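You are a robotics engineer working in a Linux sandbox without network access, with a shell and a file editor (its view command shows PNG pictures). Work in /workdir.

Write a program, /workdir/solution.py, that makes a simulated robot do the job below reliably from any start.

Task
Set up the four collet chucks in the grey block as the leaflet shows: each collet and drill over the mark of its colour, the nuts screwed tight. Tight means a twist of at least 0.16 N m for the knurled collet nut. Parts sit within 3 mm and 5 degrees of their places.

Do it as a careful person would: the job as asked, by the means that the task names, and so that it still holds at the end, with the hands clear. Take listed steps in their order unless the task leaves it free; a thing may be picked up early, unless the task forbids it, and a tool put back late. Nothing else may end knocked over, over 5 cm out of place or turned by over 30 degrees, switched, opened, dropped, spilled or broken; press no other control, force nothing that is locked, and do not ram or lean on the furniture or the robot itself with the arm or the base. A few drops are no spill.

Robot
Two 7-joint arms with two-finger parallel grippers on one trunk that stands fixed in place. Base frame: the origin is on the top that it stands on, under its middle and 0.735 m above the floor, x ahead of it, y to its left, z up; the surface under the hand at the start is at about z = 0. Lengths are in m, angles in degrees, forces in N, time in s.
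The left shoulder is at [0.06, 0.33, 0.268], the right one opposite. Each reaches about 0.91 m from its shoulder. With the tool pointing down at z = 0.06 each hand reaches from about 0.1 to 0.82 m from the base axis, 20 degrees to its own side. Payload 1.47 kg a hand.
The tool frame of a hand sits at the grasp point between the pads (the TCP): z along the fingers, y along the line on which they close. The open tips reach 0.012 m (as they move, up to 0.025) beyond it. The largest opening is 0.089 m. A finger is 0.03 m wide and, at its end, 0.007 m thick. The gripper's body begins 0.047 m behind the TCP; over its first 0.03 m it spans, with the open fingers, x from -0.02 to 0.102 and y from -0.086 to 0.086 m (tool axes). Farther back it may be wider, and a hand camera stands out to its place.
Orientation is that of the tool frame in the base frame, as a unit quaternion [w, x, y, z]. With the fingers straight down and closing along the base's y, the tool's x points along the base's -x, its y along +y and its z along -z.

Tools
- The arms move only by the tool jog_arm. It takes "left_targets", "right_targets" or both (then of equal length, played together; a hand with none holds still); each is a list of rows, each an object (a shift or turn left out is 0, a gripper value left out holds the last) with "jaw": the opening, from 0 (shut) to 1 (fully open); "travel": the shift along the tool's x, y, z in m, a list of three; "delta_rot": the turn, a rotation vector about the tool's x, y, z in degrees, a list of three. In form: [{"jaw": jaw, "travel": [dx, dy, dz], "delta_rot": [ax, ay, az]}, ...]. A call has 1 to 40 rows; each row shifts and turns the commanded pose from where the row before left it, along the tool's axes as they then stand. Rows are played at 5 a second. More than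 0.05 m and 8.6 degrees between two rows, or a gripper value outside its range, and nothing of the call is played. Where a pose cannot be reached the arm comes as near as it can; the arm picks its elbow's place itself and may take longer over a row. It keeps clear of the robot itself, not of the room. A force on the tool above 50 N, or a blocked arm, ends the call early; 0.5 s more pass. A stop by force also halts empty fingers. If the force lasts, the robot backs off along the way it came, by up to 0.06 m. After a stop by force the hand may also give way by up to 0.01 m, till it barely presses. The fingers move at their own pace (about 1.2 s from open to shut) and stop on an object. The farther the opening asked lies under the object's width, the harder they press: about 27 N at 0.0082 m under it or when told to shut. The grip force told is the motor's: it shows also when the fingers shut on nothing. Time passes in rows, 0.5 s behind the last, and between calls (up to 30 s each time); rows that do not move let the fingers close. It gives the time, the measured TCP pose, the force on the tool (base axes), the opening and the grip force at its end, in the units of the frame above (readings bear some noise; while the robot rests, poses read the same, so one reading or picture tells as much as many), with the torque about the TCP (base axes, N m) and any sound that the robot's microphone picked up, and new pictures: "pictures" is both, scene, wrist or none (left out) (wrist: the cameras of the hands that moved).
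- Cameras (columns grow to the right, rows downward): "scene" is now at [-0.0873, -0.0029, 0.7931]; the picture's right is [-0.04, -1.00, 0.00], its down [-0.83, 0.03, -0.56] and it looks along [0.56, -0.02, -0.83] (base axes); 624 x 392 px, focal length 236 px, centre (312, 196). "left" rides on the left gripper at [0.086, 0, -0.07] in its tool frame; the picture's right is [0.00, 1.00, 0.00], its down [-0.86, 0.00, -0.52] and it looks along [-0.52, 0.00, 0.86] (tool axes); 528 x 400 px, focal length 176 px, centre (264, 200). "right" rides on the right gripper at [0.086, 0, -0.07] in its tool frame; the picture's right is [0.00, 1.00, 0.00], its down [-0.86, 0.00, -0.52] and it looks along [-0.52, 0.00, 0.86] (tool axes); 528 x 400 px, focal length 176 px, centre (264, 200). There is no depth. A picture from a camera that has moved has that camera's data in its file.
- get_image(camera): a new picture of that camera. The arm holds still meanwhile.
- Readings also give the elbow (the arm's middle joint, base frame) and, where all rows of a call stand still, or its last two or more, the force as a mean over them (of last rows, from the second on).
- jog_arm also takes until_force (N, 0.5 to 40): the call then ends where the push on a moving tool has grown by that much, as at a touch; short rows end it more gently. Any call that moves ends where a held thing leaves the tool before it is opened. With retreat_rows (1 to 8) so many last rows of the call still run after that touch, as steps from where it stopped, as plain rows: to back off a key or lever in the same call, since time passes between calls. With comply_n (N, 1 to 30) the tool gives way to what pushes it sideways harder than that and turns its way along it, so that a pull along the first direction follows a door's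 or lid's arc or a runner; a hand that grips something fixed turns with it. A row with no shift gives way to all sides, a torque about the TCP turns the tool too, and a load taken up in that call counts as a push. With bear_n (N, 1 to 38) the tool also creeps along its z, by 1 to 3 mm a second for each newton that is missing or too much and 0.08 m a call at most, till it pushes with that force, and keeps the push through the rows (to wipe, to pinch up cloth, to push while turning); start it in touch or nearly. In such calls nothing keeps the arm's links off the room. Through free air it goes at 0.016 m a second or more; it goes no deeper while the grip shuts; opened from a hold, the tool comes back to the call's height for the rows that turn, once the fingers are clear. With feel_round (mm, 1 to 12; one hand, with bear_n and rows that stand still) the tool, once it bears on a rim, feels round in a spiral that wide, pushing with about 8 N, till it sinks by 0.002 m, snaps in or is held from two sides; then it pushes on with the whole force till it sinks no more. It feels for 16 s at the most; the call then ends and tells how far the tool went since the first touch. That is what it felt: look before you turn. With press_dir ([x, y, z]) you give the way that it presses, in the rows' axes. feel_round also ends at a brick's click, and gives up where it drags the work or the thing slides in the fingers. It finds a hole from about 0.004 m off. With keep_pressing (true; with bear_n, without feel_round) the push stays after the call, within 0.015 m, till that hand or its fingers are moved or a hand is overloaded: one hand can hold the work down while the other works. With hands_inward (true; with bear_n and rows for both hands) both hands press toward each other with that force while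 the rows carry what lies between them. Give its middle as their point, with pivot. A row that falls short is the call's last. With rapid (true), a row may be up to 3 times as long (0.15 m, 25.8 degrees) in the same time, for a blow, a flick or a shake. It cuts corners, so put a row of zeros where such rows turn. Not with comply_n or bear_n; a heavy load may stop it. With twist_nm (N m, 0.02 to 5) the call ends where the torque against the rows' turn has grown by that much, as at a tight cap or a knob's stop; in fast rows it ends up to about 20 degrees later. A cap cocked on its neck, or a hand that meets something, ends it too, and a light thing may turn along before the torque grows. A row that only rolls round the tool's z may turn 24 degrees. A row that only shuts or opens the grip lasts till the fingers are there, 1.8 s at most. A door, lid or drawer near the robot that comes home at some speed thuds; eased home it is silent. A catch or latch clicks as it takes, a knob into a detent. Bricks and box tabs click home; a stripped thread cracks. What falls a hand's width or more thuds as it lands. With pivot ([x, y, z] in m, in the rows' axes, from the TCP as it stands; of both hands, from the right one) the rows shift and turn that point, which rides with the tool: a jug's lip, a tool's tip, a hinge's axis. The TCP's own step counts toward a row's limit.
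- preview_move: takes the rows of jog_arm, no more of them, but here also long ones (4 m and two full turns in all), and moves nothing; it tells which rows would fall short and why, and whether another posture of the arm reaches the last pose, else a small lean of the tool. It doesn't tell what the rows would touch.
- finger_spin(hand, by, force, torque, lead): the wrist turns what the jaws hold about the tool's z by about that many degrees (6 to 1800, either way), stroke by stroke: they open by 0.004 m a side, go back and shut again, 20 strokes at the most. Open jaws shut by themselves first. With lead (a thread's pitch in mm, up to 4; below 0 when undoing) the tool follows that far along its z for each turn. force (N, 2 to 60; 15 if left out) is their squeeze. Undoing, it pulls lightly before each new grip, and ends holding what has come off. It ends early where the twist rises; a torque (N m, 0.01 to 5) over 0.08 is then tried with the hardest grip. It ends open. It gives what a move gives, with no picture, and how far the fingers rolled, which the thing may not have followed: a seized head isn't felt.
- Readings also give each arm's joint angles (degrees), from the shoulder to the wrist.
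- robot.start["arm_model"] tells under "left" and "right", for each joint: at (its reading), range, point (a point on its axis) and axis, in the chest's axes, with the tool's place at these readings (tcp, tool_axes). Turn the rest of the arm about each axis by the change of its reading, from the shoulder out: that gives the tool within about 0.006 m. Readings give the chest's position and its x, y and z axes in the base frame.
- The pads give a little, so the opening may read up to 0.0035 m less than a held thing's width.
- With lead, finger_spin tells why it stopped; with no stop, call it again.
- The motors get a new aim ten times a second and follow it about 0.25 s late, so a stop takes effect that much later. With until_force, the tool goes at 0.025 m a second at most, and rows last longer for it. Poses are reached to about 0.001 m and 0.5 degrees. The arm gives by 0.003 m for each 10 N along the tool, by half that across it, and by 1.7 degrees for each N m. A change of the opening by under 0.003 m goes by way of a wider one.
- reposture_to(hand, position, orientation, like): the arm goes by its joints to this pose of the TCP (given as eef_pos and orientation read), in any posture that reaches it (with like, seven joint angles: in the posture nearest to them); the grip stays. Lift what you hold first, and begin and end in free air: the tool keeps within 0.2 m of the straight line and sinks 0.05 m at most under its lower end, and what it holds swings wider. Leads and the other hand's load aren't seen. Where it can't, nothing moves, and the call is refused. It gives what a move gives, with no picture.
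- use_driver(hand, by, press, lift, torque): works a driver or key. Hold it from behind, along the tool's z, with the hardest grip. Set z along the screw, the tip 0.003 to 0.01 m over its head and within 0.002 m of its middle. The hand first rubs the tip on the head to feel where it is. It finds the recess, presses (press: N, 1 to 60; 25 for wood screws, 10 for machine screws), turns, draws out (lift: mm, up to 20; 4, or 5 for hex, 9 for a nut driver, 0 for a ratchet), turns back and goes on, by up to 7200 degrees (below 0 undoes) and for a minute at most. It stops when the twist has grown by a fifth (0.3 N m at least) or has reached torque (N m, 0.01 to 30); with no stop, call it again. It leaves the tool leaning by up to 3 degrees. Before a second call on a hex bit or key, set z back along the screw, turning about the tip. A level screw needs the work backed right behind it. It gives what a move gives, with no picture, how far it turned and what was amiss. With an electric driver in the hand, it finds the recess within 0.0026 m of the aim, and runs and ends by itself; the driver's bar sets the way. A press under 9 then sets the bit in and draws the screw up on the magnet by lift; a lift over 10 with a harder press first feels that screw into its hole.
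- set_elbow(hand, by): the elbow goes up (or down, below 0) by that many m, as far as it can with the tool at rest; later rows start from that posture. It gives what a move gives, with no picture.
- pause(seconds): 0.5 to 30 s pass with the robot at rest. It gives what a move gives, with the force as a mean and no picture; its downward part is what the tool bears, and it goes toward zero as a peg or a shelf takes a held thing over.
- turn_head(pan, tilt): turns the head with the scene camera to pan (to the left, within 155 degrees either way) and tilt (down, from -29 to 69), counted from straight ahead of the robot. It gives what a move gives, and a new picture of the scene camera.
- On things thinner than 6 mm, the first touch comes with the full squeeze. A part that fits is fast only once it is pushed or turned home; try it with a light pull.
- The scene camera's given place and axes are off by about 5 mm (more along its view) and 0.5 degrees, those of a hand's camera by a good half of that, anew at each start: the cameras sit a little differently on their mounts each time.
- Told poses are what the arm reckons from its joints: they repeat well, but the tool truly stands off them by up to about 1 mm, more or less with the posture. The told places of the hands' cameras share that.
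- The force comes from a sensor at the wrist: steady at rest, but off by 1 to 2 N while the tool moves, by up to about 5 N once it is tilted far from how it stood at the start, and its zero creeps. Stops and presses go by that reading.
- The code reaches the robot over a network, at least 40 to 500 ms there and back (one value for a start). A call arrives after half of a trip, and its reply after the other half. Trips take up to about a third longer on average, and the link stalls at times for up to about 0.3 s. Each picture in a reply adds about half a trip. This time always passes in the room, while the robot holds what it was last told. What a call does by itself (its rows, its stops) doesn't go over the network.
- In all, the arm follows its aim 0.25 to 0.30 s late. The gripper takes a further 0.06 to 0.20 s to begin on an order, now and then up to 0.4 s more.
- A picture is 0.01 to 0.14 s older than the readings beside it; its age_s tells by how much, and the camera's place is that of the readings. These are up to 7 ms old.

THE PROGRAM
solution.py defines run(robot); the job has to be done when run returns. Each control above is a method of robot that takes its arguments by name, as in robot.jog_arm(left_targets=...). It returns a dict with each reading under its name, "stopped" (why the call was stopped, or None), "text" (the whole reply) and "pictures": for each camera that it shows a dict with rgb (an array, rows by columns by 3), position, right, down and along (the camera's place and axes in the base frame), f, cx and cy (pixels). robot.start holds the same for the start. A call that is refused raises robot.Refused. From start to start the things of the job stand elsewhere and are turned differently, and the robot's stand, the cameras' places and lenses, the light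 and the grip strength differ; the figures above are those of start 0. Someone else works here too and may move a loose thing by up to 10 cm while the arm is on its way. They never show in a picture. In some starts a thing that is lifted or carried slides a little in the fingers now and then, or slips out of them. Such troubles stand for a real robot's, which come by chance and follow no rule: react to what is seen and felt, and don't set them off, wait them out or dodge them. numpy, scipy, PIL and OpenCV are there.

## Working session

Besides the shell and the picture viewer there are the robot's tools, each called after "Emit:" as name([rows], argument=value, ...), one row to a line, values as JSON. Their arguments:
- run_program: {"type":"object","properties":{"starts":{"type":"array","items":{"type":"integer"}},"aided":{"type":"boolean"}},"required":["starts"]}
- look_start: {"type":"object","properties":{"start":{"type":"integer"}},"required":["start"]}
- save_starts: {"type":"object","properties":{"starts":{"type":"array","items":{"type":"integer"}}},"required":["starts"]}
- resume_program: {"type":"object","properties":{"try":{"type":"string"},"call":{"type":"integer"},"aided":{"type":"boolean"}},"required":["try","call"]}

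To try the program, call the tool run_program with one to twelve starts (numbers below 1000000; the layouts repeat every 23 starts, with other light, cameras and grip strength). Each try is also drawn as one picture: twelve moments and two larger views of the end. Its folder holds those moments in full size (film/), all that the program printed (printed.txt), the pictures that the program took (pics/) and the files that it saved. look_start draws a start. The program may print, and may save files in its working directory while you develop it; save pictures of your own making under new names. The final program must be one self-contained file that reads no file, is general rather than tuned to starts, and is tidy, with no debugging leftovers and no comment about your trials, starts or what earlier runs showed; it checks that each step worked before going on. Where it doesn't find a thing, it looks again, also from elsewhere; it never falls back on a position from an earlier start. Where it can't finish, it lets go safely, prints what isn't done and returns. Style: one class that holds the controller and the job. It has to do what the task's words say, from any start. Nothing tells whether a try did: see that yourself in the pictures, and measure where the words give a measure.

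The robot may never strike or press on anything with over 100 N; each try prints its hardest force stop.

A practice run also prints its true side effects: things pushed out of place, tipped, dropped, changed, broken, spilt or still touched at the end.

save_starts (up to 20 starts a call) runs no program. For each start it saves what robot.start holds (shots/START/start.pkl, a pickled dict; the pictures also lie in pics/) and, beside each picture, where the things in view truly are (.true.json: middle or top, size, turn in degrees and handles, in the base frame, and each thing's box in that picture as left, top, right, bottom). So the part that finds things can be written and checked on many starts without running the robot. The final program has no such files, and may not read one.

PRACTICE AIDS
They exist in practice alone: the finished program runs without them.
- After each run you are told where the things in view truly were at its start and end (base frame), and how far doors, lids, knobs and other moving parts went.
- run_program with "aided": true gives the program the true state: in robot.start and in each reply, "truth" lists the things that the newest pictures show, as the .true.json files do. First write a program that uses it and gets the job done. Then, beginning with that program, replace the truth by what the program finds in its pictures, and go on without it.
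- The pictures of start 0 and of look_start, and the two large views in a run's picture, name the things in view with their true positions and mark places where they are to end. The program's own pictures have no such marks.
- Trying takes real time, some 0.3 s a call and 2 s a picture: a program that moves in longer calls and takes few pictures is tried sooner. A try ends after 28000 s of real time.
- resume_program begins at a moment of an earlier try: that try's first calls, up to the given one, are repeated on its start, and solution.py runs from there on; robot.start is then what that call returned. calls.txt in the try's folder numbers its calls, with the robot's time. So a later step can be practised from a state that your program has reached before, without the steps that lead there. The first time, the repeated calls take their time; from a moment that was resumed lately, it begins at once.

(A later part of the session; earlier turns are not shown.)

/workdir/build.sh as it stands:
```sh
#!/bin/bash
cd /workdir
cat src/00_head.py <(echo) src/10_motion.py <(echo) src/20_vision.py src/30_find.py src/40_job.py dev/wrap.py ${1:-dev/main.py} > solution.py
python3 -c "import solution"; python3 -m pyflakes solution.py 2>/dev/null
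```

View /tmp/m.png

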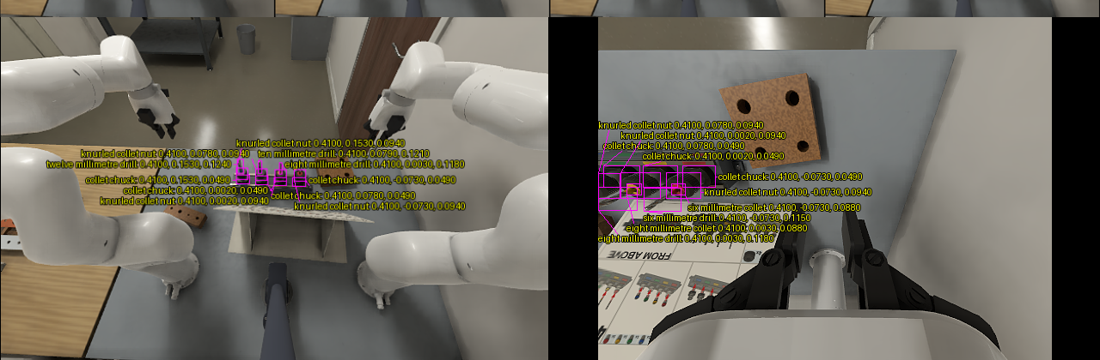

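```bash
cd /workdir; ./build.sh
```

```text
(no output)
```

Emit:
run_program(starts=[116,117,118,119,120,121,124,125,126,127,128,136], aided=true)

```text
start 116: the program ran to its end; ended at 1265 s after 751 calls; force stops 0; side effects: none; picture: runs/020_start116/film.png
truly, at the start (base frame, m): collet chuck middle [0.493, -0.28, 0.048], turned 127.0 degrees; six millimetre collet middle [0.56, 0.243, 0.018], turned 80.0 degrees; six millimetre drill middle [0.341, 0.365, 0.05], turned 106.0 degrees; collet chuck middle [0.539, -0.21, 0.048], turned 77.0 degrees; eight millimetre collet middle [0.469, 0.41, 0.018], turned 91.0 degrees; eight millimetre drill middle [0.32, 0.438, 0.053], turned 106.0 degrees; collet chuck middle [0.426, -0.236, 0.048], turned 157.0 degrees; ten millimetre collet middle [0.546, 0.303, 0.018], turned 107.0 degrees; ten millimetre drill middle [0.351, 0.329, 0.056], turned 106.0 degrees; collet chuck middle [0.472, -0.166, 0.048], turned 22.0 degrees; twelve millimetre collet middle [0.37, 0.207, 0.018], turned 71.0 degrees; twelve millimetre drill middle [0.33, 0.402, 0.059], turned 106.0 degrees; knurled collet nut middle [0.484, -0.076, 0.012], turned 13.0 degrees; knurled collet nut middle [0.467, 0.012, 0.012], turned 23.0 degrees; knurled collet nut middle [0.549, 0.048, 0.012], turned -16.0 degrees; knurled collet nut middle [0.532, 0.121, 0.012], turned 34.0 degrees
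truly, at the end (base frame, m): collet chuck middle [0.41, -0.073, 0.049], turned 88.0 degrees; six millimetre collet middle [0.409, -0.073, 0.088], turned 89.0 degrees; six millimetre drill middle [0.409, -0.073, 0.115], turned 144.0 degrees; collet chuck middle [0.41, 0.077, 0.049], turned 88.0 degrees; eight millimetre collet middle [0.41, 0.002, 0.088], turned 104.0 degrees; eight millimetre drill middle [0.41, 0.002, 0.118], turned 136.0 degrees; collet chuck middle [0.41, 0.003, 0.049], turned 88.0 degrees; ten millimetre collet middle [0.409, 0.077, 0.088], turned 119.0 degrees; ten millimetre drill middle [0.409, 0.077, 0.121], turned 114.0 degrees; collet chuck middle [0.41, 0.152, 0.049], turned 88.0 degrees; twelve millimetre collet middle [0.41, 0.152, 0.088], turned -43.0 degrees; twelve millimetre drill middle [0.41, 0.152, 0.124], turned 113.0 degrees; knurled collet nut middle [0.41, -0.073, 0.094], turned -6.0 degrees; knurled collet nut middle [0.41, 0.003, 0.094], turned 23.0 degrees; knurled collet nut middle [0.41, 0.077, 0.094], turned -87.0 degrees; knurled collet nut middle [0.41, 0.152, 0.094], turned 42.0 degrees
All four chucks are set up and their nuts are tight.

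start 117: the program ran to its end; ended at 1459 s after 736 calls; force stops 0; side effects: none; picture: runs/020_start117/film.png
truly, at the start (base frame, m): collet chuck middle [0.448, -0.313, 0.048], turned 155.0 degrees; six millimetre collet middle [0.461, 0.225, 0.018], turned 120.0 degrees; collet chuck middle [0.455, -0.229, 0.048], turned 105.0 degrees; eight millimetre collet middle [0.489, 0.34, 0.018], turned 74.0 degrees; eight millimetre drill middle [0.284, 0.415, 0.053], turned 101.0 degrees; collet chuck middle [0.368, -0.306, 0.048], turned -175.0 degrees; ten millimetre collet middle [0.554, 0.374, 0.018], turned 71.0 degrees; ten millimetre drill middle [0.306, 0.304, 0.056], turned 101.0 degrees; collet chuck middle [0.375, -0.223, 0.048], turned 50.0 degrees; twelve millimetre collet middle [0.526, 0.29, 0.018], turned 81.0 degrees; twelve millimetre drill middle [0.291, 0.378, 0.059], turned 101.0 degrees; knurled collet nut middle [0.518, -0.071, 0.012], turned 6.0 degrees; knurled collet nut middle [0.527, -0.007, 0.012], turned 10.0 degrees; knurled collet nut middle [0.488, 0.082, 0.012], turned 3.0 degrees; knurled collet nut middle [0.537, 0.184, 0.012], turned -28.0 degrees; chuck board middle [0.412, -0.268, 0.017], turned 85.0 degrees
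truly, at the end (base frame, m): collet chuck middle [0.41, -0.073, 0.049], turned 88.0 degrees; six millimetre collet middle [0.41, -0.073, 0.088], turned 104.0 degrees; six millimetre drill middle [0.41, -0.073, 0.115], turned 160.0 degrees; collet chuck middle [0.41, 0.077, 0.049], turned 88.0 degrees; eight millimetre collet middle [0.41, 0.002, 0.088], turned 80.0 degrees; eight millimetre drill middle [0.41, 0.002, 0.118], turned 59.0 degrees; collet chuck middle [0.41, 0.002, 0.049], turned -92.0 degrees; ten millimetre collet middle [0.41, 0.077, 0.088], turned 77.0 degrees; ten millimetre drill middle [0.41, 0.077, 0.121], turned 109.0 degrees; collet chuck middle [0.41, 0.153, 0.049], turned 88.0 degrees; twelve millimetre collet middle [0.409, 0.152, 0.088], turned 89.0 degrees; twelve millimetre drill middle [0.409, 0.152, 0.124], turned 109.0 degrees; knurled collet nut middle [0.41, -0.073, 0.094], turned 2.0 degrees; knurled collet nut middle [0.41, 0.002, 0.094], turned 79.0 degrees; knurled collet nut middle [0.41, 0.077, 0.094], turned 11.0 degrees; knurled collet nut middle [0.41, 0.153, 0.094], turned -19.0 degrees
All four chucks are set up and their nuts are tight.

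start 118: the program ran to its end; ended at 1271 s after 730 calls; force stops 0; side effects: none; picture: runs/020_start118/film.png
truly, at the start (base frame, m): collet chuck middle [0.507, -0.275, 0.048], turned 150.0 degrees; six millimetre collet middle [0.563, 0.285, 0.018], turned 82.0 degrees; six millimetre drill middle [0.373, 0.365, 0.05], turned 97.0 degrees; collet chuck middle [0.522, -0.192, 0.048], turned 100.0 degrees; eight millimetre collet middle [0.51, 0.325, 0.018], turned 86.0 degrees; eight millimetre drill middle [0.364, 0.44, 0.053], turned 97.0 degrees; collet chuck middle [0.428, -0.26, 0.048], turned 180.0 degrees; ten millimetre collet middle [0.468, 0.342, 0.018], turned 92.0 degrees; ten millimetre drill middle [0.378, 0.327, 0.056], turned 97.0 degrees; collet chuck middle [0.443, -0.178, 0.048], turned 45.0 degrees; twelve millimetre collet middle [0.44, 0.27, 0.018], turned 63.0 degrees; twelve millimetre drill middle [0.368, 0.403, 0.059], turned 97.0 degrees; knurled collet nut middle [0.549, -0.096, 0.012], turned -32.0 degrees; knurled collet nut middle [0.541, -0.005, 0.012], turned 8.0 degrees; knurled collet nut middle [0.471, 0.158, 0.012], turned 5.0 degrees; knurled collet nut middle [0.555, 0.106, 0.012], turned -39.0 degrees
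truly, at the end (base frame, m): collet chuck middle [0.41, -0.072, 0.049], turned 90.0 degrees; six millimetre collet middle [0.41, -0.072, 0.088], turned 90.0 degrees; six millimetre drill middle [0.411, -0.072, 0.115], turned 120.0 degrees; collet chuck middle [0.41, 0.078, 0.049], turned 88.0 degrees; eight millimetre collet middle [0.41, 0.003, 0.088], turned 97.0 degrees; eight millimetre drill middle [0.41, 0.002, 0.118], turned 137.0 degrees; collet chuck middle [0.41, 0.003, 0.049], turned 90.0 degrees; ten millimetre collet middle [0.41, 0.077, 0.088], turned 105.0 degrees; ten millimetre drill middle [0.41, 0.078, 0.121], turned 107.0 degrees; collet chuck middle [0.41, 0.153, 0.049], turned 88.0 degrees; twelve millimetre collet middle [0.41, 0.153, 0.088], turned 76.0 degrees; twelve millimetre drill middle [0.409, 0.152, 0.124], turned 106.0 degrees; knurled collet nut middle [0.549, -0.096, 0.012], turned -32.0 degrees; knurled collet nut middle [0.41, 0.003, 0.097], turned -140.0 degrees; knurled collet nut middle [0.41, 0.153, 0.094], turned 3.0 degrees; knurled collet nut middle [0.41, 0.078, 0.094], turned -31.0 degrees
The drill for the red mark: it does not sit in its seat
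The drill for the red mark: there is no room to take it
The drill for the red mark: there is no room to take it
The drill for the red mark: there is no room to take it
The drill for the red mark: there is no room to take it
The drill for the red mark: there is no room to take it
The drill for the red mark: there is no room to take it
The drill for the red mark: it was not found
The nut at the yellow mark: it jammed before it was down
The nut at the yellow mark: it jammed before it was down
Not done: the drill at the red mark is not set; the nut at the red mark is not set; the nut at the red mark is not tight; the nut at the yellow mark is not tight.

start 119: the program ran to its end; ended at 1424 s after 752 calls; force stops 0; side effects: none; picture: runs/020_start119/film.png
truly, at the start (base frame, m): collet chuck middle [0.49, -0.284, 0.048], turned 160.0 degrees; six millimetre collet middle [0.563, 0.228, 0.018], turned 80.0 degrees; six millimetre drill middle [0.364, 0.339, 0.05], turned 112.0 degrees; collet chuck middle [0.49, -0.2, 0.048], turned 110.0 degrees; eight millimetre collet middle [0.459, 0.354, 0.018], turned 97.0 degrees; eight millimetre drill middle [0.336, 0.409, 0.053], turned 112.0 degrees; collet chuck middle [0.41, -0.285, 0.048], turned -170.0 degrees; ten millimetre collet middle [0.531, 0.392, 0.018], turned 114.0 degrees; ten millimetre drill middle [0.379, 0.303, 0.056], turned 112.0 degrees; collet chuck middle [0.41, -0.201, 0.048], turned 55.0 degrees; twelve millimetre collet middle [0.393, 0.227, 0.018], turned 106.0 degrees; twelve millimetre drill middle [0.35, 0.374, 0.059], turned 112.0 degrees; knurled collet nut middle [0.489, -0.101, 0.012], turned -19.0 degrees; knurled collet nut middle [0.511, -0.019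, 0.012], turned 26.0 degrees; knurled collet nut middle [0.524, 0.057, 0.012], turned 0.0 degrees; knurled collet nut middle [0.466, 0.216, 0.012], turned -15.0 degrees
truly, at the end (base frame, m): collet chuck middle [0.41, 0.002, 0.049], turned 88.0 degrees; six millimetre collet middle [0.41, -0.073, 0.088], turned 89.0 degrees; six millimetre drill middle [0.41, -0.073, 0.115], turned 140.0 degrees; collet chuck middle [0.41, 0.152, 0.049], turned 88.0 degrees; eight millimetre collet middle [0.41, 0.002, 0.088], turned 101.0 degrees; eight millimetre drill middle [0.409, 0.002, 0.118], turned 139.0 degrees; collet chuck middle [0.41, -0.073, 0.049], turned -92.0 degrees; ten millimetre collet middle [0.409, 0.078, 0.088], turned 124.0 degrees; ten millimetre drill middle [0.409, 0.077, 0.121], turned 120.0 degrees; collet chuck middle [0.41, 0.078, 0.049], turned 88.0 degrees; twelve millimetre collet middle [0.41, 0.152, 0.088], turned 24.0 degrees; twelve millimetre drill middle [0.409, 0.152, 0.124], turned 120.0 degrees; knurled collet nut middle [0.41, -0.073, 0.094], turned -28.0 degrees; knurled collet nut middle [0.41, 0.002, 0.094], turned 95.0 degrees; knurled collet nut middle [0.41, 0.078, 0.094], turned -72.0 degrees; knurled collet nut middle [0.41, 0.152, 0.094], turned -17.0 degrees
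All four chucks are set up and their nuts are tight.

start 120: the program ran to its end; ended at 1275 s after 739 calls; force stops 0; side effects: none; picture: runs/020_start120/film.png
truly, at the start (base frame, m): collet chuck middle [0.5, -0.249, 0.048], turned -177.0 degrees; six millimetre collet middle [0.557, 0.207, 0.018], turned 110.0 degrees; six millimetre drill middle [0.345, 0.374, 0.05], turned 61.0 degrees; collet chuck middle [0.468, -0.172, 0.048], turned 133.0 degrees; eight millimetre collet middle [0.472, 0.377, 0.018], turned 70.0 degrees; eight millimetre drill middle [0.382, 0.441, 0.053], turned 61.0 degrees; collet chuck middle [0.427, -0.28, 0.048], turned -147.0 degrees; ten millimetre collet middle [0.522, 0.383, 0.018], turned 89.0 degrees; ten millimetre drill middle [0.327, 0.341, 0.056], turned 61.0 degrees; collet chuck middle [0.394, -0.203, 0.048], turned 78.0 degrees; twelve millimetre collet middle [0.381, 0.218, 0.018], turned 76.0 degrees; twelve millimetre drill middle [0.363, 0.407, 0.059], turned 61.0 degrees; knurled collet nut middle [0.553, -0.093, 0.012], turned -4.0 degrees; knurled collet nut middle [0.487, -0.057, 0.012], turned 9.0 degrees; knurled collet nut middle [0.546, 0.008, 0.012], turned 13.0 degrees; knurled collet nut middle [0.478, 0.207, 0.012], turned -12.0 degrees
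truly, at the end (base frame, m): collet chuck middle [0.41, 0.003, 0.049], turned -92.0 degrees; six millimetre collet middle [0.41, -0.072, 0.088], turned 118.0 degrees; six millimetre drill middle [0.409, -0.072, 0.115], turned 39.0 degrees; collet chuck middle [0.41, 0.153, 0.049], turned 88.0 degrees; eight millimetre collet middle [0.41, 0.003, 0.088], turned 74.0 degrees; eight millimetre drill middle [0.41, 0.003, 0.118], turned 41.0 degrees; collet chuck middle [0.41, -0.072, 0.049], turned -91.0 degrees; ten millimetre collet middle [0.41, 0.077, 0.088], turned 100.0 degrees; ten millimetre drill middle [0.41, 0.077, 0.121], turned 70.0 degrees; collet chuck middle [0.41, 0.077, 0.049], turned 88.0 degrees; twelve millimetre collet middle [0.41, 0.152, 0.088], turned -17.0 degrees; twelve millimetre drill middle [0.41, 0.153, 0.124], turned 70.0 degrees; knurled collet nut middle [0.41, -0.072, 0.094], turned 63.0 degrees; knurled collet nut middle [0.41, 0.003, 0.094], turned -3.0 degrees; knurled collet nut middle [0.41, 0.077, 0.094], turned -58.0 degrees; knurled collet nut middle [0.41, 0.153, 0.094], turned -3.0 degrees
All four chucks are set up and their nuts are tight.

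start 121: the program ran to its end; ended at 1551 s after 941 calls; force stops 0; side effects: none; picture: runs/020_start121/film.png
truly, at the start (base frame, m): collet chuck middle [0.402, -0.358, 0.048], turned 128.0 degrees; six millimetre collet middle [0.569, 0.262, 0.018], turned 114.0 degrees; six millimetre drill middle [0.282, 0.352, 0.05], turned 78.0 degrees; collet chuck middle [0.446, -0.287, 0.048], turned 78.0 degrees; eight millimetre collet middle [0.488, 0.389, 0.018], turned 107.0 degrees; eight millimetre drill middle [0.297, 0.427, 0.053], turned 78.0 degrees; collet chuck middle [0.334, -0.316, 0.048], turned 158.0 degrees; ten millimetre collet middle [0.419, 0.44, 0.018], turned 119.0 degrees; ten millimetre drill middle [0.274, 0.315, 0.056], turned 78.0 degrees; collet chuck middle [0.378, -0.245, 0.048], turned 23.0 degrees; twelve millimetre collet middle [0.468, 0.336, 0.018], turned 108.0 degrees; twelve millimetre drill middle [0.29, 0.389, 0.059], turned 78.0 degrees; knurled collet nut middle [0.526, -0.114, 0.012], turned 18.0 degrees; knurled collet nut middle [0.505, -0.033, 0.012], turned 14.0 degrees; knurled collet nut middle [0.549, 0.092, 0.012], turned 10.0 degrees; knurled collet nut middle [0.427, 0.243, 0.012], turned -8.0 degrees
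truly, at the end (base frame, m): collet chuck middle [0.41, -0.072, 0.049], turned 88.0 degrees; six millimetre collet middle [0.41, -0.073, 0.088], turned 124.0 degrees; six millimetre drill middle [0.409, -0.073, 0.115], turned 92.0 degrees; collet chuck middle [0.41, 0.077, 0.049], turned 88.0 degrees; eight millimetre collet middle [0.41, 0.003, 0.088], turned -17.0 degrees; eight millimetre drill middle [0.41, 0.003, 0.118], turned 57.0 degrees; collet chuck middle [0.41, 0.003, 0.049], turned 88.0 degrees; ten millimetre collet middle [0.41, 0.077, 0.088], turned 133.0 degrees; ten millimetre drill middle [0.409, 0.078, 0.121], turned 88.0 degrees; collet chuck middle [0.41, 0.152, 0.049], turned 88.0 degrees; twelve millimetre collet middle [0.41, 0.153, 0.088], turned 114.0 degrees; twelve millimetre drill middle [0.41, 0.153, 0.124], turned 86.0 degrees; knurled collet nut middle [0.41, -0.072, 0.094], turned 6.0 degrees; knurled collet nut middle [0.41, 0.003, 0.094], turned 73.0 degrees; knurled collet nut middle [0.41, 0.077, 0.094], turned -61.0 degrees; knurled collet nut middle [0.41, 0.152, 0.094], turned -46.0 degrees
The chuck for the blue mark: stopped in row 8 (right hand): the held thing left the tool; the commanded pose is now the measured one
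The collet for the yellow mark: stopped in row 7 (left hand): the held thing left the tool; the commanded pose is now the measured one
The collet for the yellow mark: there is no room to take it
The collet for the yellow mark: there is no room to take it
The collet for the yellow mark: there is no room to take it
The collet for the yellow mark: it found no way there; nothing moved
The collet could not be put back: it found no way there; nothing moved
The collet for the yellow mark: it did not go into its seat
All four chucks are set up and their nuts are tight.

start 124: the program ran to its end; ended at 1209 s after 752 calls; force stops 0; side effects: none; picture: runs/020_start124/film.png
truly, at the start (base frame, m): collet chuck middle [0.45, -0.371, 0.048], turned -169.0 degrees; six millimetre collet middle [0.566, 0.156, 0.018], turned 66.0 degrees; six millimetre drill middle [0.357, 0.194, 0.05], turned 84.0 degrees; collet chuck middle [0.408, -0.298, 0.048], turned 141.0 degrees; eight millimetre collet middle [0.432, 0.324, 0.018], turned 100.0 degrees; eight millimetre drill middle [0.365, 0.27, 0.053], turned 84.0 degrees; collet chuck middle [0.382, -0.411, 0.048], turned -139.0 degrees; ten millimetre collet middle [0.498, 0.334, 0.018], turned 110.0 degrees; ten millimetre drill middle [0.353, 0.157, 0.056], turned 84.0 degrees; collet chuck middle [0.339, -0.339, 0.048], turned 86.0 degrees; twelve millimetre collet middle [0.512, 0.11, 0.018], turned 54.0 degrees; twelve millimetre drill middle [0.361, 0.232, 0.059], turned 84.0 degrees; knurled collet nut middle [0.536, -0.172, 0.012], turned -20.0 degrees; knurled collet nut middle [0.467, -0.157, 0.012], turned -11.0 degrees; knurled collet nut middle [0.532, -0.076, 0.012], turned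 -28.0 degrees; knurled collet nut middle [0.512, 0.012, 0.012], turned -8.0 degrees
truly, at the end (base frame, m): collet chuck middle [0.41, -0.097, 0.049], turned -92.0 degrees; six millimetre collet middle [0.41, -0.172, 0.088], turned 65.0 degrees; six millimetre drill middle [0.41, -0.172, 0.115], turned 142.0 degrees; collet chuck middle [0.41, 0.053, 0.049], turned 88.0 degrees; eight millimetre collet middle [0.41, -0.098, 0.088], turned 105.0 degrees; eight millimetre drill middle [0.41, -0.098, 0.118], turned 140.0 degrees; collet chuck middle [0.41, -0.172, 0.049], turned -92.0 degrees; ten millimetre collet middle [0.41, -0.022, 0.088], turned 119.0 degrees; ten millimetre drill middle [0.41, -0.022, 0.121], turned 92.0 degrees; collet chuck middle [0.41, -0.022, 0.049], turned 88.0 degrees; twelve millimetre collet middle [0.41, 0.053, 0.088], turned 61.0 degrees; twelve millimetre drill middle [0.41, 0.053, 0.124], turned 92.0 degrees; knurled collet nut middle [0.41, -0.172, 0.094], turned -32.0 degrees; knurled collet nut middle [0.41, -0.097, 0.094], turned -15.0 degrees; knurled collet nut middle [0.41, -0.022, 0.094], turned -40.0 degrees; knurled collet nut middle [0.41, 0.053, 0.094], turned -80.0 degrees
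The collet for the red mark: it is no longer where it was seen
All four chucks are set up and their nuts are tight.

start 125: the program ran to its end; ended at 1238 s after 758 calls; force stops 0; side effects: none; picture: runs/020_start125/film.png
truly, at the start (base frame, m): collet chuck middle [0.473, -0.323, 0.048], turned -175.0 degrees; six millimetre collet middle [0.523, 0.217, 0.018], turned 98.0 degrees; six millimetre drill middle [0.325, 0.3, 0.05], turned 86.0 degrees; collet chuck middle [0.437, -0.246, 0.048], turned 135.0 degrees; eight millimetre collet middle [0.49, 0.365, 0.018], turned 68.0 degrees; eight millimetre drill middle [0.331, 0.376, 0.053], turned 86.0 degrees; collet chuck middle [0.4, -0.356, 0.048], turned -145.0 degrees; ten millimetre collet middle [0.434, 0.411, 0.018], turned 83.0 degrees; ten millimetre drill middle [0.322, 0.262, 0.056], turned 86.0 degrees; collet chuck middle [0.365, -0.28, 0.048], turned 80.0 degrees; twelve millimetre collet middle [0.525, 0.264, 0.018], turned 113.0 degrees; twelve millimetre drill middle [0.328, 0.338, 0.059], turned 86.0 degrees; knurled collet nut middle [0.468, 0.032, 0.012], turned 9.0 degrees; knurled collet nut middle [0.547, 0.016, 0.012], turned 13.0 degrees; knurled collet nut middle [0.538, 0.083, 0.012], turned -23.0 degrees; knurled collet nut middle [0.483, 0.151, 0.012], turned 5.0 degrees
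truly, at the end (base frame, m): collet chuck middle [0.41, 0.003, 0.049], turned -92.0 degrees; six millimetre collet middle [0.41, -0.073, 0.088], turned 167.0 degrees; six millimetre drill middle [0.409, -0.073, 0.115], turned 142.0 degrees; collet chuck middle [0.41, 0.152, 0.049], turned 88.0 degrees; eight millimetre collet middle [0.41, 0.003, 0.088], turned 70.0 degrees; eight millimetre drill middle [0.409, 0.003, 0.118], turned 143.0 degrees; collet chuck middle [0.41, -0.073, 0.049], turned -92.0 degrees; ten millimetre collet middle [0.409, 0.077, 0.088], turned 91.0 degrees; ten millimetre drill middle [0.409, 0.077, 0.121], turned 93.0 degrees; collet chuck middle [0.41, 0.077, 0.049], turned 88.0 degrees; twelve millimetre collet middle [0.41, 0.152, 0.088], turned 123.0 degrees; twelve millimetre drill middle [0.409, 0.152, 0.124], turned 93.0 degrees; knurled collet nut middle [0.41, 0.003, 0.094], turned 7.0 degrees; knurled collet nut middle [0.41, -0.073, 0.094], turned 76.0 degrees; knurled collet nut middle [0.41, 0.077, 0.094], turned -95.0 degrees; knurled collet nut middle [0.41, 0.152, 0.094], turned 13.0 degrees
All four chucks are set up and their nuts are tight.

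start 126: the program ran to its end; ended at 1268 s after 738 calls; force stops 0; side effects: none; picture: runs/020_start126/film.png
truly, at the start (base frame, m): collet chuck middle [0.512, -0.258, 0.048], turned 172.0 degrees; six millimetre collet middle [0.529, 0.234, 0.018], turned 93.0 degrees; six millimetre drill middle [0.375, 0.298, 0.05], turned 97.0 degrees; collet chuck middle [0.495, -0.176, 0.048], turned 122.0 degrees; eight millimetre collet middle [0.443, 0.396, 0.018], turned 99.0 degrees; eight millimetre drill middle [0.366, 0.373, 0.053], turned 97.0 degrees; collet chuck middle [0.434, -0.274, 0.048], turned -158.0 degrees; ten millimetre collet middle [0.538, 0.314, 0.018], turned 54.0 degrees; ten millimetre drill middle [0.38, 0.26, 0.056], turned 97.0 degrees; collet chuck middle [0.417, -0.192, 0.048], turned 67.0 degrees; twelve millimetre collet middle [0.577, 0.165, 0.018], turned 82.0 degrees; twelve millimetre drill middle [0.371, 0.335, 0.059], turned 97.0 degrees; knurled collet nut middle [0.48, -0.09, 0.012], turned -16.0 degrees; knurled collet nut middle [0.487, -0.014, 0.012], turned -23.0 degrees; knurled collet nut middle [0.502, 0.078, 0.012], turned -4.0 degrees; knurled collet nut middle [0.511, 0.141, 0.012], turned -6.0 degrees
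truly, at the end (base frame, m): collet chuck middle [0.41, 0.003, 0.049], turned 88.0 degrees; six millimetre collet middle [0.41, -0.072, 0.088], turned 101.0 degrees; six millimetre drill middle [0.41, -0.072, 0.115], turned 133.0 degrees; collet chuck middle [0.41, 0.152, 0.049], turned 88.0 degrees; eight millimetre collet middle [0.41, 0.003, 0.088], turned 103.0 degrees; eight millimetre drill middle [0.41, 0.003, 0.118], turned 135.0 degrees; collet chuck middle [0.41, -0.073, 0.049], turned -92.0 degrees; ten millimetre collet middle [0.41, 0.078, 0.088], turned 65.0 degrees; ten millimetre drill middle [0.41, 0.078, 0.121], turned 106.0 degrees; collet chuck middle [0.41, 0.078, 0.049], turned 89.0 degrees; twelve millimetre collet middle [0.409, 0.152, 0.088], turned 91.0 degrees; twelve millimetre drill middle [0.409, 0.152, 0.124], turned 105.0 degrees; knurled collet nut middle [0.41, -0.073, 0.094], turned -28.0 degrees; knurled collet nut middle [0.41, 0.003, 0.094], turned -35.0 degrees; knurled collet nut middle [0.41, 0.078, 0.094], turned 4.0 degrees; knurled collet nut middle [0.41, 0.152, 0.094], turned -39.0 degrees
All four chucks are set up and their nuts are tight.

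start 127: the program ran to its end; ended at 1319 s after 767 calls; force stops 0; side effects: none; picture: runs/020_start127/film.png
truly, at the start (base frame, m): collet chuck middle [0.456, -0.348, 0.048], turned 161.0 degrees; six millimetre collet middle [0.428, 0.252, 0.018], turned 96.0 degrees; collet chuck middle [0.455, -0.264, 0.048], turned 111.0 degrees; eight millimetre collet middle [0.527, 0.316, 0.018], turned 60.0 degrees; eight millimetre drill middle [0.326, 0.419, 0.053], turned 84.0 degrees; collet chuck middle [0.376, -0.349, 0.048], turned -169.0 degrees; ten millimetre collet middle [0.472, 0.344, 0.018], turned 104.0 degrees; ten millimetre drill middle [0.314, 0.306, 0.056], turned 84.0 degrees; collet chuck middle [0.375, -0.265, 0.048], turned 56.0 degrees; twelve millimetre collet middle [0.427, 0.311, 0.018], turned 99.0 degrees; twelve millimetre drill middle [0.322, 0.381, 0.059], turned 84.0 degrees; knurled collet nut middle [0.47, -0.114, 0.012], turned 10.0 degrees; knurled collet nut middle [0.55, -0.054, 0.012], turned -6.0 degrees; knurled collet nut middle [0.508, 0.03, 0.012], turned 23.0 degrees; knurled collet nut middle [0.524, 0.177, 0.012], turned 34.0 degrees; chuck board middle [0.416, -0.306, 0.017], turned 91.0 degrees
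truly, at the end (base frame, m): collet chuck middle [0.41, 0.002, 0.049], turned 88.0 degrees; six millimetre collet middle [0.41, -0.072, 0.088], turned 102.0 degrees; six millimetre drill middle [0.41, -0.072, 0.115], turned 161.0 degrees; collet chuck middle [0.41, 0.153, 0.049], turned 88.0 degrees; eight millimetre collet middle [0.41, 0.003, 0.088], turned 74.0 degrees; eight millimetre drill middle [0.41, 0.003, 0.118], turned 142.0 degrees; collet chuck middle [0.41, -0.073, 0.049], turned -92.0 degrees; ten millimetre collet middle [0.41, 0.078, 0.088], turned 100.0 degrees; ten millimetre drill middle [0.41, 0.078, 0.121], turned 92.0 degrees; collet chuck middle [0.41, 0.078, 0.049], turned 88.0 degrees; twelve millimetre collet middle [0.41, 0.153, 0.088], turned 101.0 degrees; twelve millimetre drill middle [0.409, 0.153, 0.124], turned 93.0 degrees; knurled collet nut middle [0.41, -0.073, 0.094], turned 7.0 degrees; knurled collet nut middle [0.41, 0.002, 0.094], turned 62.0 degrees; knurled collet nut middle [0.41, 0.078, 0.094], turned -48.0 degrees; knurled collet nut middle [0.41, 0.153, 0.094], turned 42.0 degrees
All four chucks are set up and their nuts are tight.

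start 128: the program ran to its end; ended at 1344 s after 826 calls; force stops 0; side effects: none; picture: runs/020_start128/film.png
truly, at the start (base frame, m): collet chuck middle [0.453, -0.356, 0.048], turned 137.0 degrees; six millimetre collet middle [0.502, 0.326, 0.018], turned 60.0 degrees; six millimetre drill middle [0.373, 0.29, 0.05], turned 86.0 degrees; collet chuck middle [0.486, -0.279, 0.048], turned 87.0 degrees; eight millimetre collet middle [0.503, 0.276, 0.018], turned 115.0 degrees; eight millimetre drill middle [0.379, 0.365, 0.053], turned 86.0 degrees; collet chuck middle [0.38, -0.324, 0.048], turned 167.0 degrees; ten millimetre collet middle [0.448, 0.438, 0.018], turned 118.0 degrees; ten millimetre drill middle [0.371, 0.252, 0.056], turned 86.0 degrees; collet chuck middle [0.413, -0.247, 0.048], turned 32.0 degrees; twelve millimetre collet middle [0.442, 0.272, 0.018], turned 77.0 degrees; twelve millimetre drill middle [0.376, 0.328, 0.059], turned 86.0 degrees; knurled collet nut middle [0.505, -0.064, 0.012], turned -16.0 degrees; knurled collet nut middle [0.54, 0.006, 0.012], turned -34.0 degrees; knurled collet nut middle [0.471, 0.036, 0.012], turned -7.0 degrees; knurled collet nut middle [0.53, 0.214, 0.012], turned -23.0 degrees
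truly, at the end (base frame, m): collet chuck middle [0.41, -0.072, 0.049], turned 88.0 degrees; six millimetre collet middle [0.41, -0.072, 0.088], turned 104.0 degrees; six millimetre drill middle [0.41, -0.072, 0.115], turned 144.0 degrees; collet chuck middle [0.41, 0.078, 0.049], turned 88.0 degrees; eight millimetre collet middle [0.41, 0.002, 0.088], turned 124.0 degrees; eight millimetre drill middle [0.41, 0.002, 0.118], turned 144.0 degrees; collet chuck middle [0.41, 0.002, 0.049], turned 88.0 degrees; ten millimetre collet middle [0.41, 0.078, 0.088], turned 129.0 degrees; ten millimetre drill middle [0.41, 0.078, 0.121], turned 95.0 degrees; collet chuck middle [0.41, 0.153, 0.049], turned 88.0 degrees; twelve millimetre collet middle [0.41, 0.153, 0.088], turned 79.0 degrees; twelve millimetre drill middle [0.409, 0.153, 0.124], turned 95.0 degrees; knurled collet nut middle [0.41, -0.072, 0.094], turned -27.0 degrees; knurled collet nut middle [0.41, 0.002, 0.094], turned 35.0 degrees; knurled collet nut middle [0.41, 0.078, 0.094], turned -9.0 degrees; knurled collet nut middle [0.41, 0.153, 0.094], turned -10.0 degrees
The nut for the green mark: it is no longer where it was seen
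The nut for the green mark: it is no longer where it was seen
The nut for the green mark: it is no longer where it was seen
All four chucks are set up and their nuts are tight.

start 136: the program ran to its end; ended at 1195 s after 740 calls; force stops 0; side effects: none; picture: runs/020_start136/film.png
truly, at the start (base frame, m): collet chuck middle [0.497, -0.383, 0.048], turned 147.0 degrees; six millimetre collet middle [0.519, 0.137, 0.018], turned 111.0 degrees; six millimetre drill middle [0.348, 0.135, 0.05], turned 76.0 degrees; collet chuck middle [0.516, -0.301, 0.048], turned 97.0 degrees; eight millimetre collet middle [0.383, 0.306, 0.018], turned 93.0 degrees; eight millimetre drill middle [0.366, 0.209, 0.053], turned 76.0 degrees; collet chuck middle [0.419, -0.365, 0.048], turned 177.0 degrees; ten millimetre collet middle [0.443, 0.263, 0.018], turned 92.0 degrees; ten millimetre drill middle [0.338, 0.098, 0.056], turned 76.0 degrees; collet chuck middle [0.438, -0.283, 0.048], turned 42.0 degrees; twelve millimetre collet middle [0.503, 0.205, 0.018], turned 73.0 degrees; twelve millimetre drill middle [0.357, 0.172, 0.059], turned 76.0 degrees; knurled collet nut middle [0.508, -0.179, 0.012], turned 3.0 degrees; knurled collet nut middle [0.494, -0.108, 0.012], turned 0.0 degrees; knurled collet nut middle [0.556, -0.016, 0.012], turned -1.0 degrees; knurled collet nut middle [0.524, 0.056, 0.012], turned 28.0 degrees
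truly, at the end (base frame, m): collet chuck middle [0.41, -0.172, 0.049], turned 90.0 degrees; six millimetre collet middle [0.41, -0.172, 0.088], turned 120.0 degrees; six millimetre drill middle [0.411, -0.172, 0.115], turned 120.0 degrees; collet chuck middle [0.41, -0.022, 0.049], turned 88.0 degrees; eight millimetre collet middle [0.411, -0.098, 0.088], turned 103.0 degrees; eight millimetre drill middle [0.41, -0.098, 0.118], turned 35.0 degrees; collet chuck middle [0.41, -0.098, 0.049], turned 90.0 degrees; ten millimetre collet middle [0.41, -0.022, 0.088], turned 106.0 degrees; ten millimetre drill middle [0.41, -0.022, 0.121], turned 84.0 degrees; collet chuck middle [0.41, 0.052, 0.049], turned 88.0 degrees; twelve millimetre collet middle [0.41, 0.052, 0.088], turned 80.0 degrees; twelve millimetre drill middle [0.41, 0.052, 0.124], turned 85.0 degrees; knurled collet nut middle [0.508, -0.179, 0.012], turned 3.0 degrees; knurled collet nut middle [0.41, -0.098, 0.097], turned 68.0 degrees; knurled collet nut middle [0.41, -0.022, 0.094], turned 73.0 degrees; knurled collet nut middle [0.41, 0.052, 0.094], turned -46.0 degrees
The collet for the yellow mark: stopped in row 1 (left hand): the held thing left the tool; the commanded pose is now the measured one
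The drill for the red mark: it does not sit in its seat
The drill for the red mark: there is no room to take it
The drill for the red mark: there is no room to take it
The drill for the red mark: there is no room to take it
The drill for the red mark: it is no longer where it was seen
The drill for the red mark: it was not found
The nut at the yellow mark: it jammed before it was down
The nut at the yellow mark: it jammed before it was down
Not done: the drill at the red mark is not set; the nut at the red mark is not set; the nut at the red mark is not tight; the nut at the yellow mark is not tight.
```

```bash
cd /workdir/runs; for s in 118 136; do grep -B3 -A6 "TROUBLE.*not sit" 020_start$s/log.txt | grep -v -E "spot|sight"| head -8 | cut -c1-200; done; for k in chuck collet drill nut; do echo $k; grep -h "seat $k" 020_*/log.txt | tr -d '[],' | awk '{printf "%.0f/%s ", $8,$9} END {print ""}' | cut -c1-800; done; grep -B1 "TROUBLE" 020_start128/log.txt | grep sight | cut -c1-150
```

```text
 217  350.4 lowered drill red [0.0, 0.0] 0.0 70.68 [0.2, 0.1, 1.0]
 220  353.0 seat drill red [409.33, -72.48, 97.65] 0.6 53.0 0.0
 223  356.7 seat drill red [409.07, -72.48, 93.48] 0.78 43.0 0.0
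 223  356.7 TROUBLE <run_path>.Trouble: it does not sit in its seat ['set_all', 'bring', 'bring', 'check_seat', 'check_seat']
 223  356.7 == recovered v060
 246  375.5 lowered drill red [0.0, 0.0] 0.0 70.0 [-0.7, 0.2, 0.8]
 249  377.9 seat drill red [409.54, -173.02, 98.74] 0.46 43.0 0.0
 252  381.4 seat drill red [409.74, -173.03, 97.36] 0.48 29.0 0.0
 252  381.4 TROUBLE <run_path>.Trouble: it does not sit in its seat ['set_all', 'bring', 'bring', 'check_seat', 'check_seat']
 252  381.4 == recovered v066
chuck
5/0.89 5/0.75 5/0.72 5/0.69 5/0.95 5/0.83 5/0.93 5/0.75 5/0.89 5/0.8 5/0.8 5/0.78 5/0.74 5/0.83 5/0.73 5/0.9 5/0.76 5/0.85 5/0.91 5/0.93 6/0.85 5/0.85 5/0.81 5/0.74 6/0.81 6/0.89 6/0.93 6/0.91 6/0.74 5/0.86 6/0.87 5/0.88 5/0.9 5/0.93 5/0.8 6/0.94 6/0.85 6/0.9 6/0.82 6/0.91 6/0.92 6/0.86 5/0.8 5/0.75 5/0.84 5/0.75 5/0.78 5/0.68 
collet
69/1.0 70/1.0 69/0.97 70/0.97 69/0.97 70/0.97 70/0.96 69/0.83 70/1.0 69/0.98 70/0.92 69/0.77 71/1.0 70/1.0 70/0.96 70/0.96 70/0.85 70/0.98 70/0.94 70/0.94 70/0.97 70/0.92 70/0.81 70/0.91 70/0.97 69/1.0 70/1.0 70/0.99 70/0.97 70/0.94 70/0.93 71/0.91 70/0.97 70/0.97 69/0.94 70/0.96 70/1.0 70/0.95 70/0.94 69/0.99 70/0.95 70/1.0 70/0.96 70/0.97 69/0.92 70/0.98 70/0.93 69/0.73 
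drill
100/0.47 71/0.64 70/0.84 71/0.75 70/0.74 70/0.71 70/0.74 70/0.79 70/0.84 98/0.6 93/0.78 70/0.71 70/0.81 70/0.76 70/0.73 72/0.67 70/0.78 70/0.73 71/0.63 70/0.71 70/0.76 69/0.74 70/0.81 70/0.74 70/0.77 70/0.76 70/0.67 70/0.63 70/0.72 70/0.75 94/0.61 72/0.54 70/0.66 71/0.67 71/0.67 70/0.69 70/0.67 69/0.81 70/0.77 70/0.65 70/0.72 70/0.74 70/0.7 69/0.72 70/0.7 70/0.83 70/0.7 99/0.46 97/0.48 69/0.61 70/0.71 70/0.7 
nut
86/0.85 86/0.9 86/0.8 86/0.81 84/0.21 82/0.58 81/0.67 81/0.79 86/0.94 86/0.95 86/0.91 86/0.89 81/0.67 81/0.75 81/0.72 82/0.67 86/0.78 86/0.83 86/0.81 85/0.72 81/0.64 81/0.69 85/0.8 86/0.88 86/0.89 86/0.75 86/0.86 81/0.7 84/0.3 81/0.79 81/0.62 86/0.91 86/0.89 86/0.91 86/0.9 82/0.66 81/0.52 86/0.4 81/0.77 86/0.83 86/0.79 86/0.71 86/0.88 81/0.87 84/0.37 81/0.78 81/0.55 86/0.85 86/0.96 86/0.94 86/1.0 82/0.7 84/0.36 82/0.53 81/0.68 86/0.9 86/0.95 86/0.93 86/0.86 80/0.56 81/0.5 89/0.24 81/0.76 86/0.93 86/0.89 86/0.88 86/0.96 81/0.62 81/0.7 81/0.69 81/0.69 86/0.92 86/0.96 86/0.94 86/0.88 81/0.65 81/0.67 87/0.37 81/0.71 86/0.94 86/1.0 86/0.91 86/0.87 81/0.75 81/0.6 81/0.59 81/0.62 86/0.86 86/0.86 86/0.86 85/0.85 82/0.59 82/0.57 85/0.82 
 301  452.6 sight nut None [6.73, 1.93, -0.14] 0.38 51.0 1.0 err [8.2, 2.4, -0.7] tilt 0 yaw -7.0
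 329  495.7 sight nut None [6.99, 1.81, -0.12] 0.38 51.0 1.0 err [8.2, 2.4, -0.7] tilt 0 yaw -7.0
 357  534.9 sight nut None [6.2, 1.37, -0.1] 0.37 50.0 1.0 err [7.8, 2.1, -0.7] tilt 0 yaw -7.0
```

```bash
cd /workdir/runs; grep -v -E "spot|stroke|sight.* tilt 0 |recovered" 020_start121/log.txt | sed -n '4,200p' | awk '/bring (chuck blue|collet yellow)/{p=1} /bring (chuck green|collet green)/{p=0} p' | cut -c1-190 | sed 's/<run_path>.//' | head -75
```

```text
  64   81.8 == bring chuck blue from [ 378. -245.    5.] v023
  74  103.6 picked right [377.35, -244.64, 64.86, 160.0, 0.0] 30.8 [14.5, -19.0, 0.7, 153.7, 0.2, 45.2, 34.7]
  75  103.6    > jog_arm stopped in row 8 (right hand): the held thing left the tool; the commanded pose is now the measured one
  75  105.8 TROUBLE Trouble: stopped in row 8 (right hand): the held thing left the tool; the commanded pose is now the measured one ['set_all', 'bring', 'bring', 'insert', 'trave
  87  118.8 stock 1.89 {} []
  87  118.8 == bring chuck blue from [ 378. -244.    5.] v029
  98  135.1 picked right [377.76, -244.76, 64.89, 160.0, 0.0] 31.2 [14.4, -19.0, 0.7, 153.8, 0.4, 45.1, 34.7]
 101  140.8 held chuck -0.3 0.81 0.06 0.93
 104  147.4 held chuck -1.07 0.48 -0.15 0.84
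 104  147.4 lowered chuck blue [0.0, 0.0] 0.0 11.11 [0.0, -0.3, -2.9]
 108  151.5 held chuck -0.62 0.47 -0.09 0.88
 108  151.5 lowered chuck blue [0.0, 0.0] 2.5 10.51 [-0.2, -0.2, -2.4]
 112  155.8 held chuck -0.62 0.52 -0.81 0.72
 112  155.8 lowered chuck blue [0.0, 0.0] -2.5 11.51 [0.0, -0.3, -2.5]
 115  160.5 lowered chuck blue [0.0, 0.0] 5 4.31 [0.9, 0.8, 0.1]
 118  163.8 seat chuck blue [409.56, 152.21, 6.0] 0.85 153.0 1.0
 118  163.8 true err [-0.4, 0.2, -0.0] tilt 0 yaw 91.0
 189  277.9 == bring collet yellow from [488. 388.   0.] v053
 199  294.2 picked left [488.61, 388.32, 18.02, 170.0, 0.0] 25.7 [2.1, 6.5, -9.7, 135.9, 1.6, 37.4, -18.7]
 200  294.2    > jog_arm stopped in row 7 (left hand): the held thing left the tool; the commanded pose is now the measured one
 200  296.3 TROUBLE Trouble: stopped in row 7 (left hand): the held thing left the tool; the commanded pose is now the measured one ['set_all', 'bring', 'bring', 'insert', 'travel
 212  309.4 stock 0.88 {} [('collet', 'yellow', [494.0, 381.0, 9.0], [0.29, -0.94, 0.16])]
 212  309.4 == bring collet yellow from [494. 381.   9.] v059
 212  309.4 TROUBLE Trouble: there is no room to take it ['set_all', 'bring', 'bring']
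 222  320.1 stock 1.02 {} [('collet', 'yellow', [496.0, 381.0, 9.0], [0.21, -0.97, 0.16])]
 222  320.1 == bring collet yellow from [496. 381.   9.] v063
 222  320.1 TROUBLE Trouble: there is no room to take it ['set_all', 'bring', 'bring']
 232  332.0 stock 0.99 {} [('collet', 'yellow', [497.0, 381.0, 9.0], [0.19, -0.97, 0.16])]
 232  332.0 == bring collet yellow from [497. 381.   9.] v067
 232  332.0 TROUBLE Trouble: there is no room to take it ['set_all', 'bring', 'bring']
 276  397.9 == bring collet yellow from [494. 381.   9.] v079
 281  408.5 sight collet yellow [-0.02, 0.03, 0.32] 0.91 78.0 0.69 err [0.8, -0.4, -0.4] tilt 82 yaw 60.0
 283  411.0 sight collet yellow [0.08, -0.72, 0.52] 0.92 102.0 0.71 err [0.9, -1.1, 0.3] tilt 82 yaw 60.0
 286  415.2 picked left [500.0, 359.62, 4.01, 104.76, 0.0] 25.4 [-2.3, 9.8, -1.5, 134.4, 0.2, 35.8, -79.2]
 290  428.4 == bring collet yellow from [510. 358.   9.] v081
 292  435.3 sight collet yellow [1.7, 1.13, 0.18] 0.57 39.0 0.72 err [0.2, 1.3, -0.2] tilt 82 yaw -93.0
 295  439.0 sight collet yellow [-0.3, -0.11, 0.05] 0.58 53.0 0.75 err [-0.2, 1.0, -0.4] tilt 82 yaw -93.0
 298  443.1 picked left [494.13, 367.88, 12.08, 153.19, 43.23] 25.4 [15.2, 32.2, -50.3, 148.1, -70.7, -60.8, 24.5]
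 300  449.5 TROUBLE Refused: it found no way there; nothing moved ['set_all', 'bring', 'bring', 'insert', 'travel', 'straighten', 'call', 'call', '_answer']
 316  481.4 stock 0.73 {} [('collet', 'yellow', [508.0, 355.0, 9.0], [-0.84, 0.51, 0.16])]
 316  481.4 == bring collet yellow from [508. 355.   9.] v087
 321  491.8 sight collet yellow [0.82, 1.52, 0.49] 0.79 55.0 0.72 err [-0.3, 0.3, -0.2] tilt 82 yaw -103.0
 324  495.5 sight collet yellow [-0.61, -0.84, -0.0] 0.69 64.0 0.78 err [-0.6, 0.0, -0.4] tilt 82 yaw -103.0
 327  499.6 picked left [491.67, 364.92, 11.81, 151.73, 43.07] 26.1 [99.5, -6.4, -110.9, 150.0, 106.8, 21.9, -142.8]
 331  508.1 held collet 10.91 0.04 -0.0 0.84
 334  512.8 held collet 1.51 -1.41 -0.0 0.57
 334  512.8 lowered collet yellow [0.0, 0.0] 0.0 90.38 [0.4, 0.7, -0.2]
 338  516.5 held collet -0.37 -0.24 0.0 0.55
 338  516.5 lowered collet yellow [0.0, 0.0] 0.0 89.6 [0.2, 0.7, -0.3]
 342  520.5 held collet -0.21 -0.19 0.0 0.57
 342  520.5 lowered collet yellow [2.2, 0.0] 0.0 91.27 [1.4, 0.7, 0.0]
 346  524.3 held collet -1.1 4.3 -0.0 0.72
 346  524.3 lowered collet yellow [-2.2, 0.0] 0.0 88.08 [-1.3, 0.1, 0.6]
 350  528.3 held collet -0.41 -0.16 -0.0 0.63
 350  528.3 lowered collet yellow [0.0, 2.0] 0.0 92.12 [-0.5, 0.5, -0.7]
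 354  532.0 held collet -0.25 -3.18 -0.0 0.76
 354  532.0 lowered collet yellow [0.0, -2.0] 0.0 90.51 [1.5, -0.6, -0.1]
 358  535.7 held collet 0.44 -3.13 -0.0 0.52
 358  535.7 lowered collet yellow [2.0, 2.0] 0.0 93.08 [-0.4, 0.1, -0.7]
 362  539.5 held collet 0.79 1.43 -0.0 0.48
 362  539.5 lowered collet yellow [-2.0, 2.0] 0.0 90.98 [-0.4, -0.1, 0.5]
 366  543.0 held collet 0.19 -0.81 -0.0 0.59
 366  543.0 lowered collet yellow [-2.0, -2.0] 0.0 90.79 [-0.4, -0.4, 0.4]
 370  546.7 held collet 0.88 1.54 -0.0 0.62
 370  546.7 lowered collet yellow [2.0, -2.0] 0.0 89.96 [1.3, -0.4, 0.2]
 374  550.2 held collet -0.17 -0.56 -0.0 0.58
 374  550.2 lowered collet yellow [4.4, 0.0] 0.0 92.18 [-0.8, 0.1, -0.8]
 378  554.3 held collet 0.58 2.73 0.0 0.73
 378  554.3 lowered collet yellow [-4.4, 0.0] 0.0 91.58 [-1.0, 0.3, 0.2]
 382  558.1 held collet -0.73 1.58 0.0 0.58
 382  558.1 lowered collet yellow [6.5, 0.0] 0.0 94.45 [-0.9, 0.2, 0.3]
 382  558.1 TROUBLE Trouble: it did not go into its seat ['set_all', 'bring', 'bring', 'insert']
 390  578.0 == bring collet yellow from [498. 362.  10.] v103
 394  583.9 sight collet yellow [-1.32, -0.4, 0.31] 0.69 48.0 0.71 err [-0.0, 0.1, 0.4] tilt 82 yaw -111.0
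 397  587.5 sight collet yellow [-0.05, 0.68, 0.14] 0.71 66.0 0.74 err [-0.3, 0.4, 0.3] tilt 82 yaw -111.0
```

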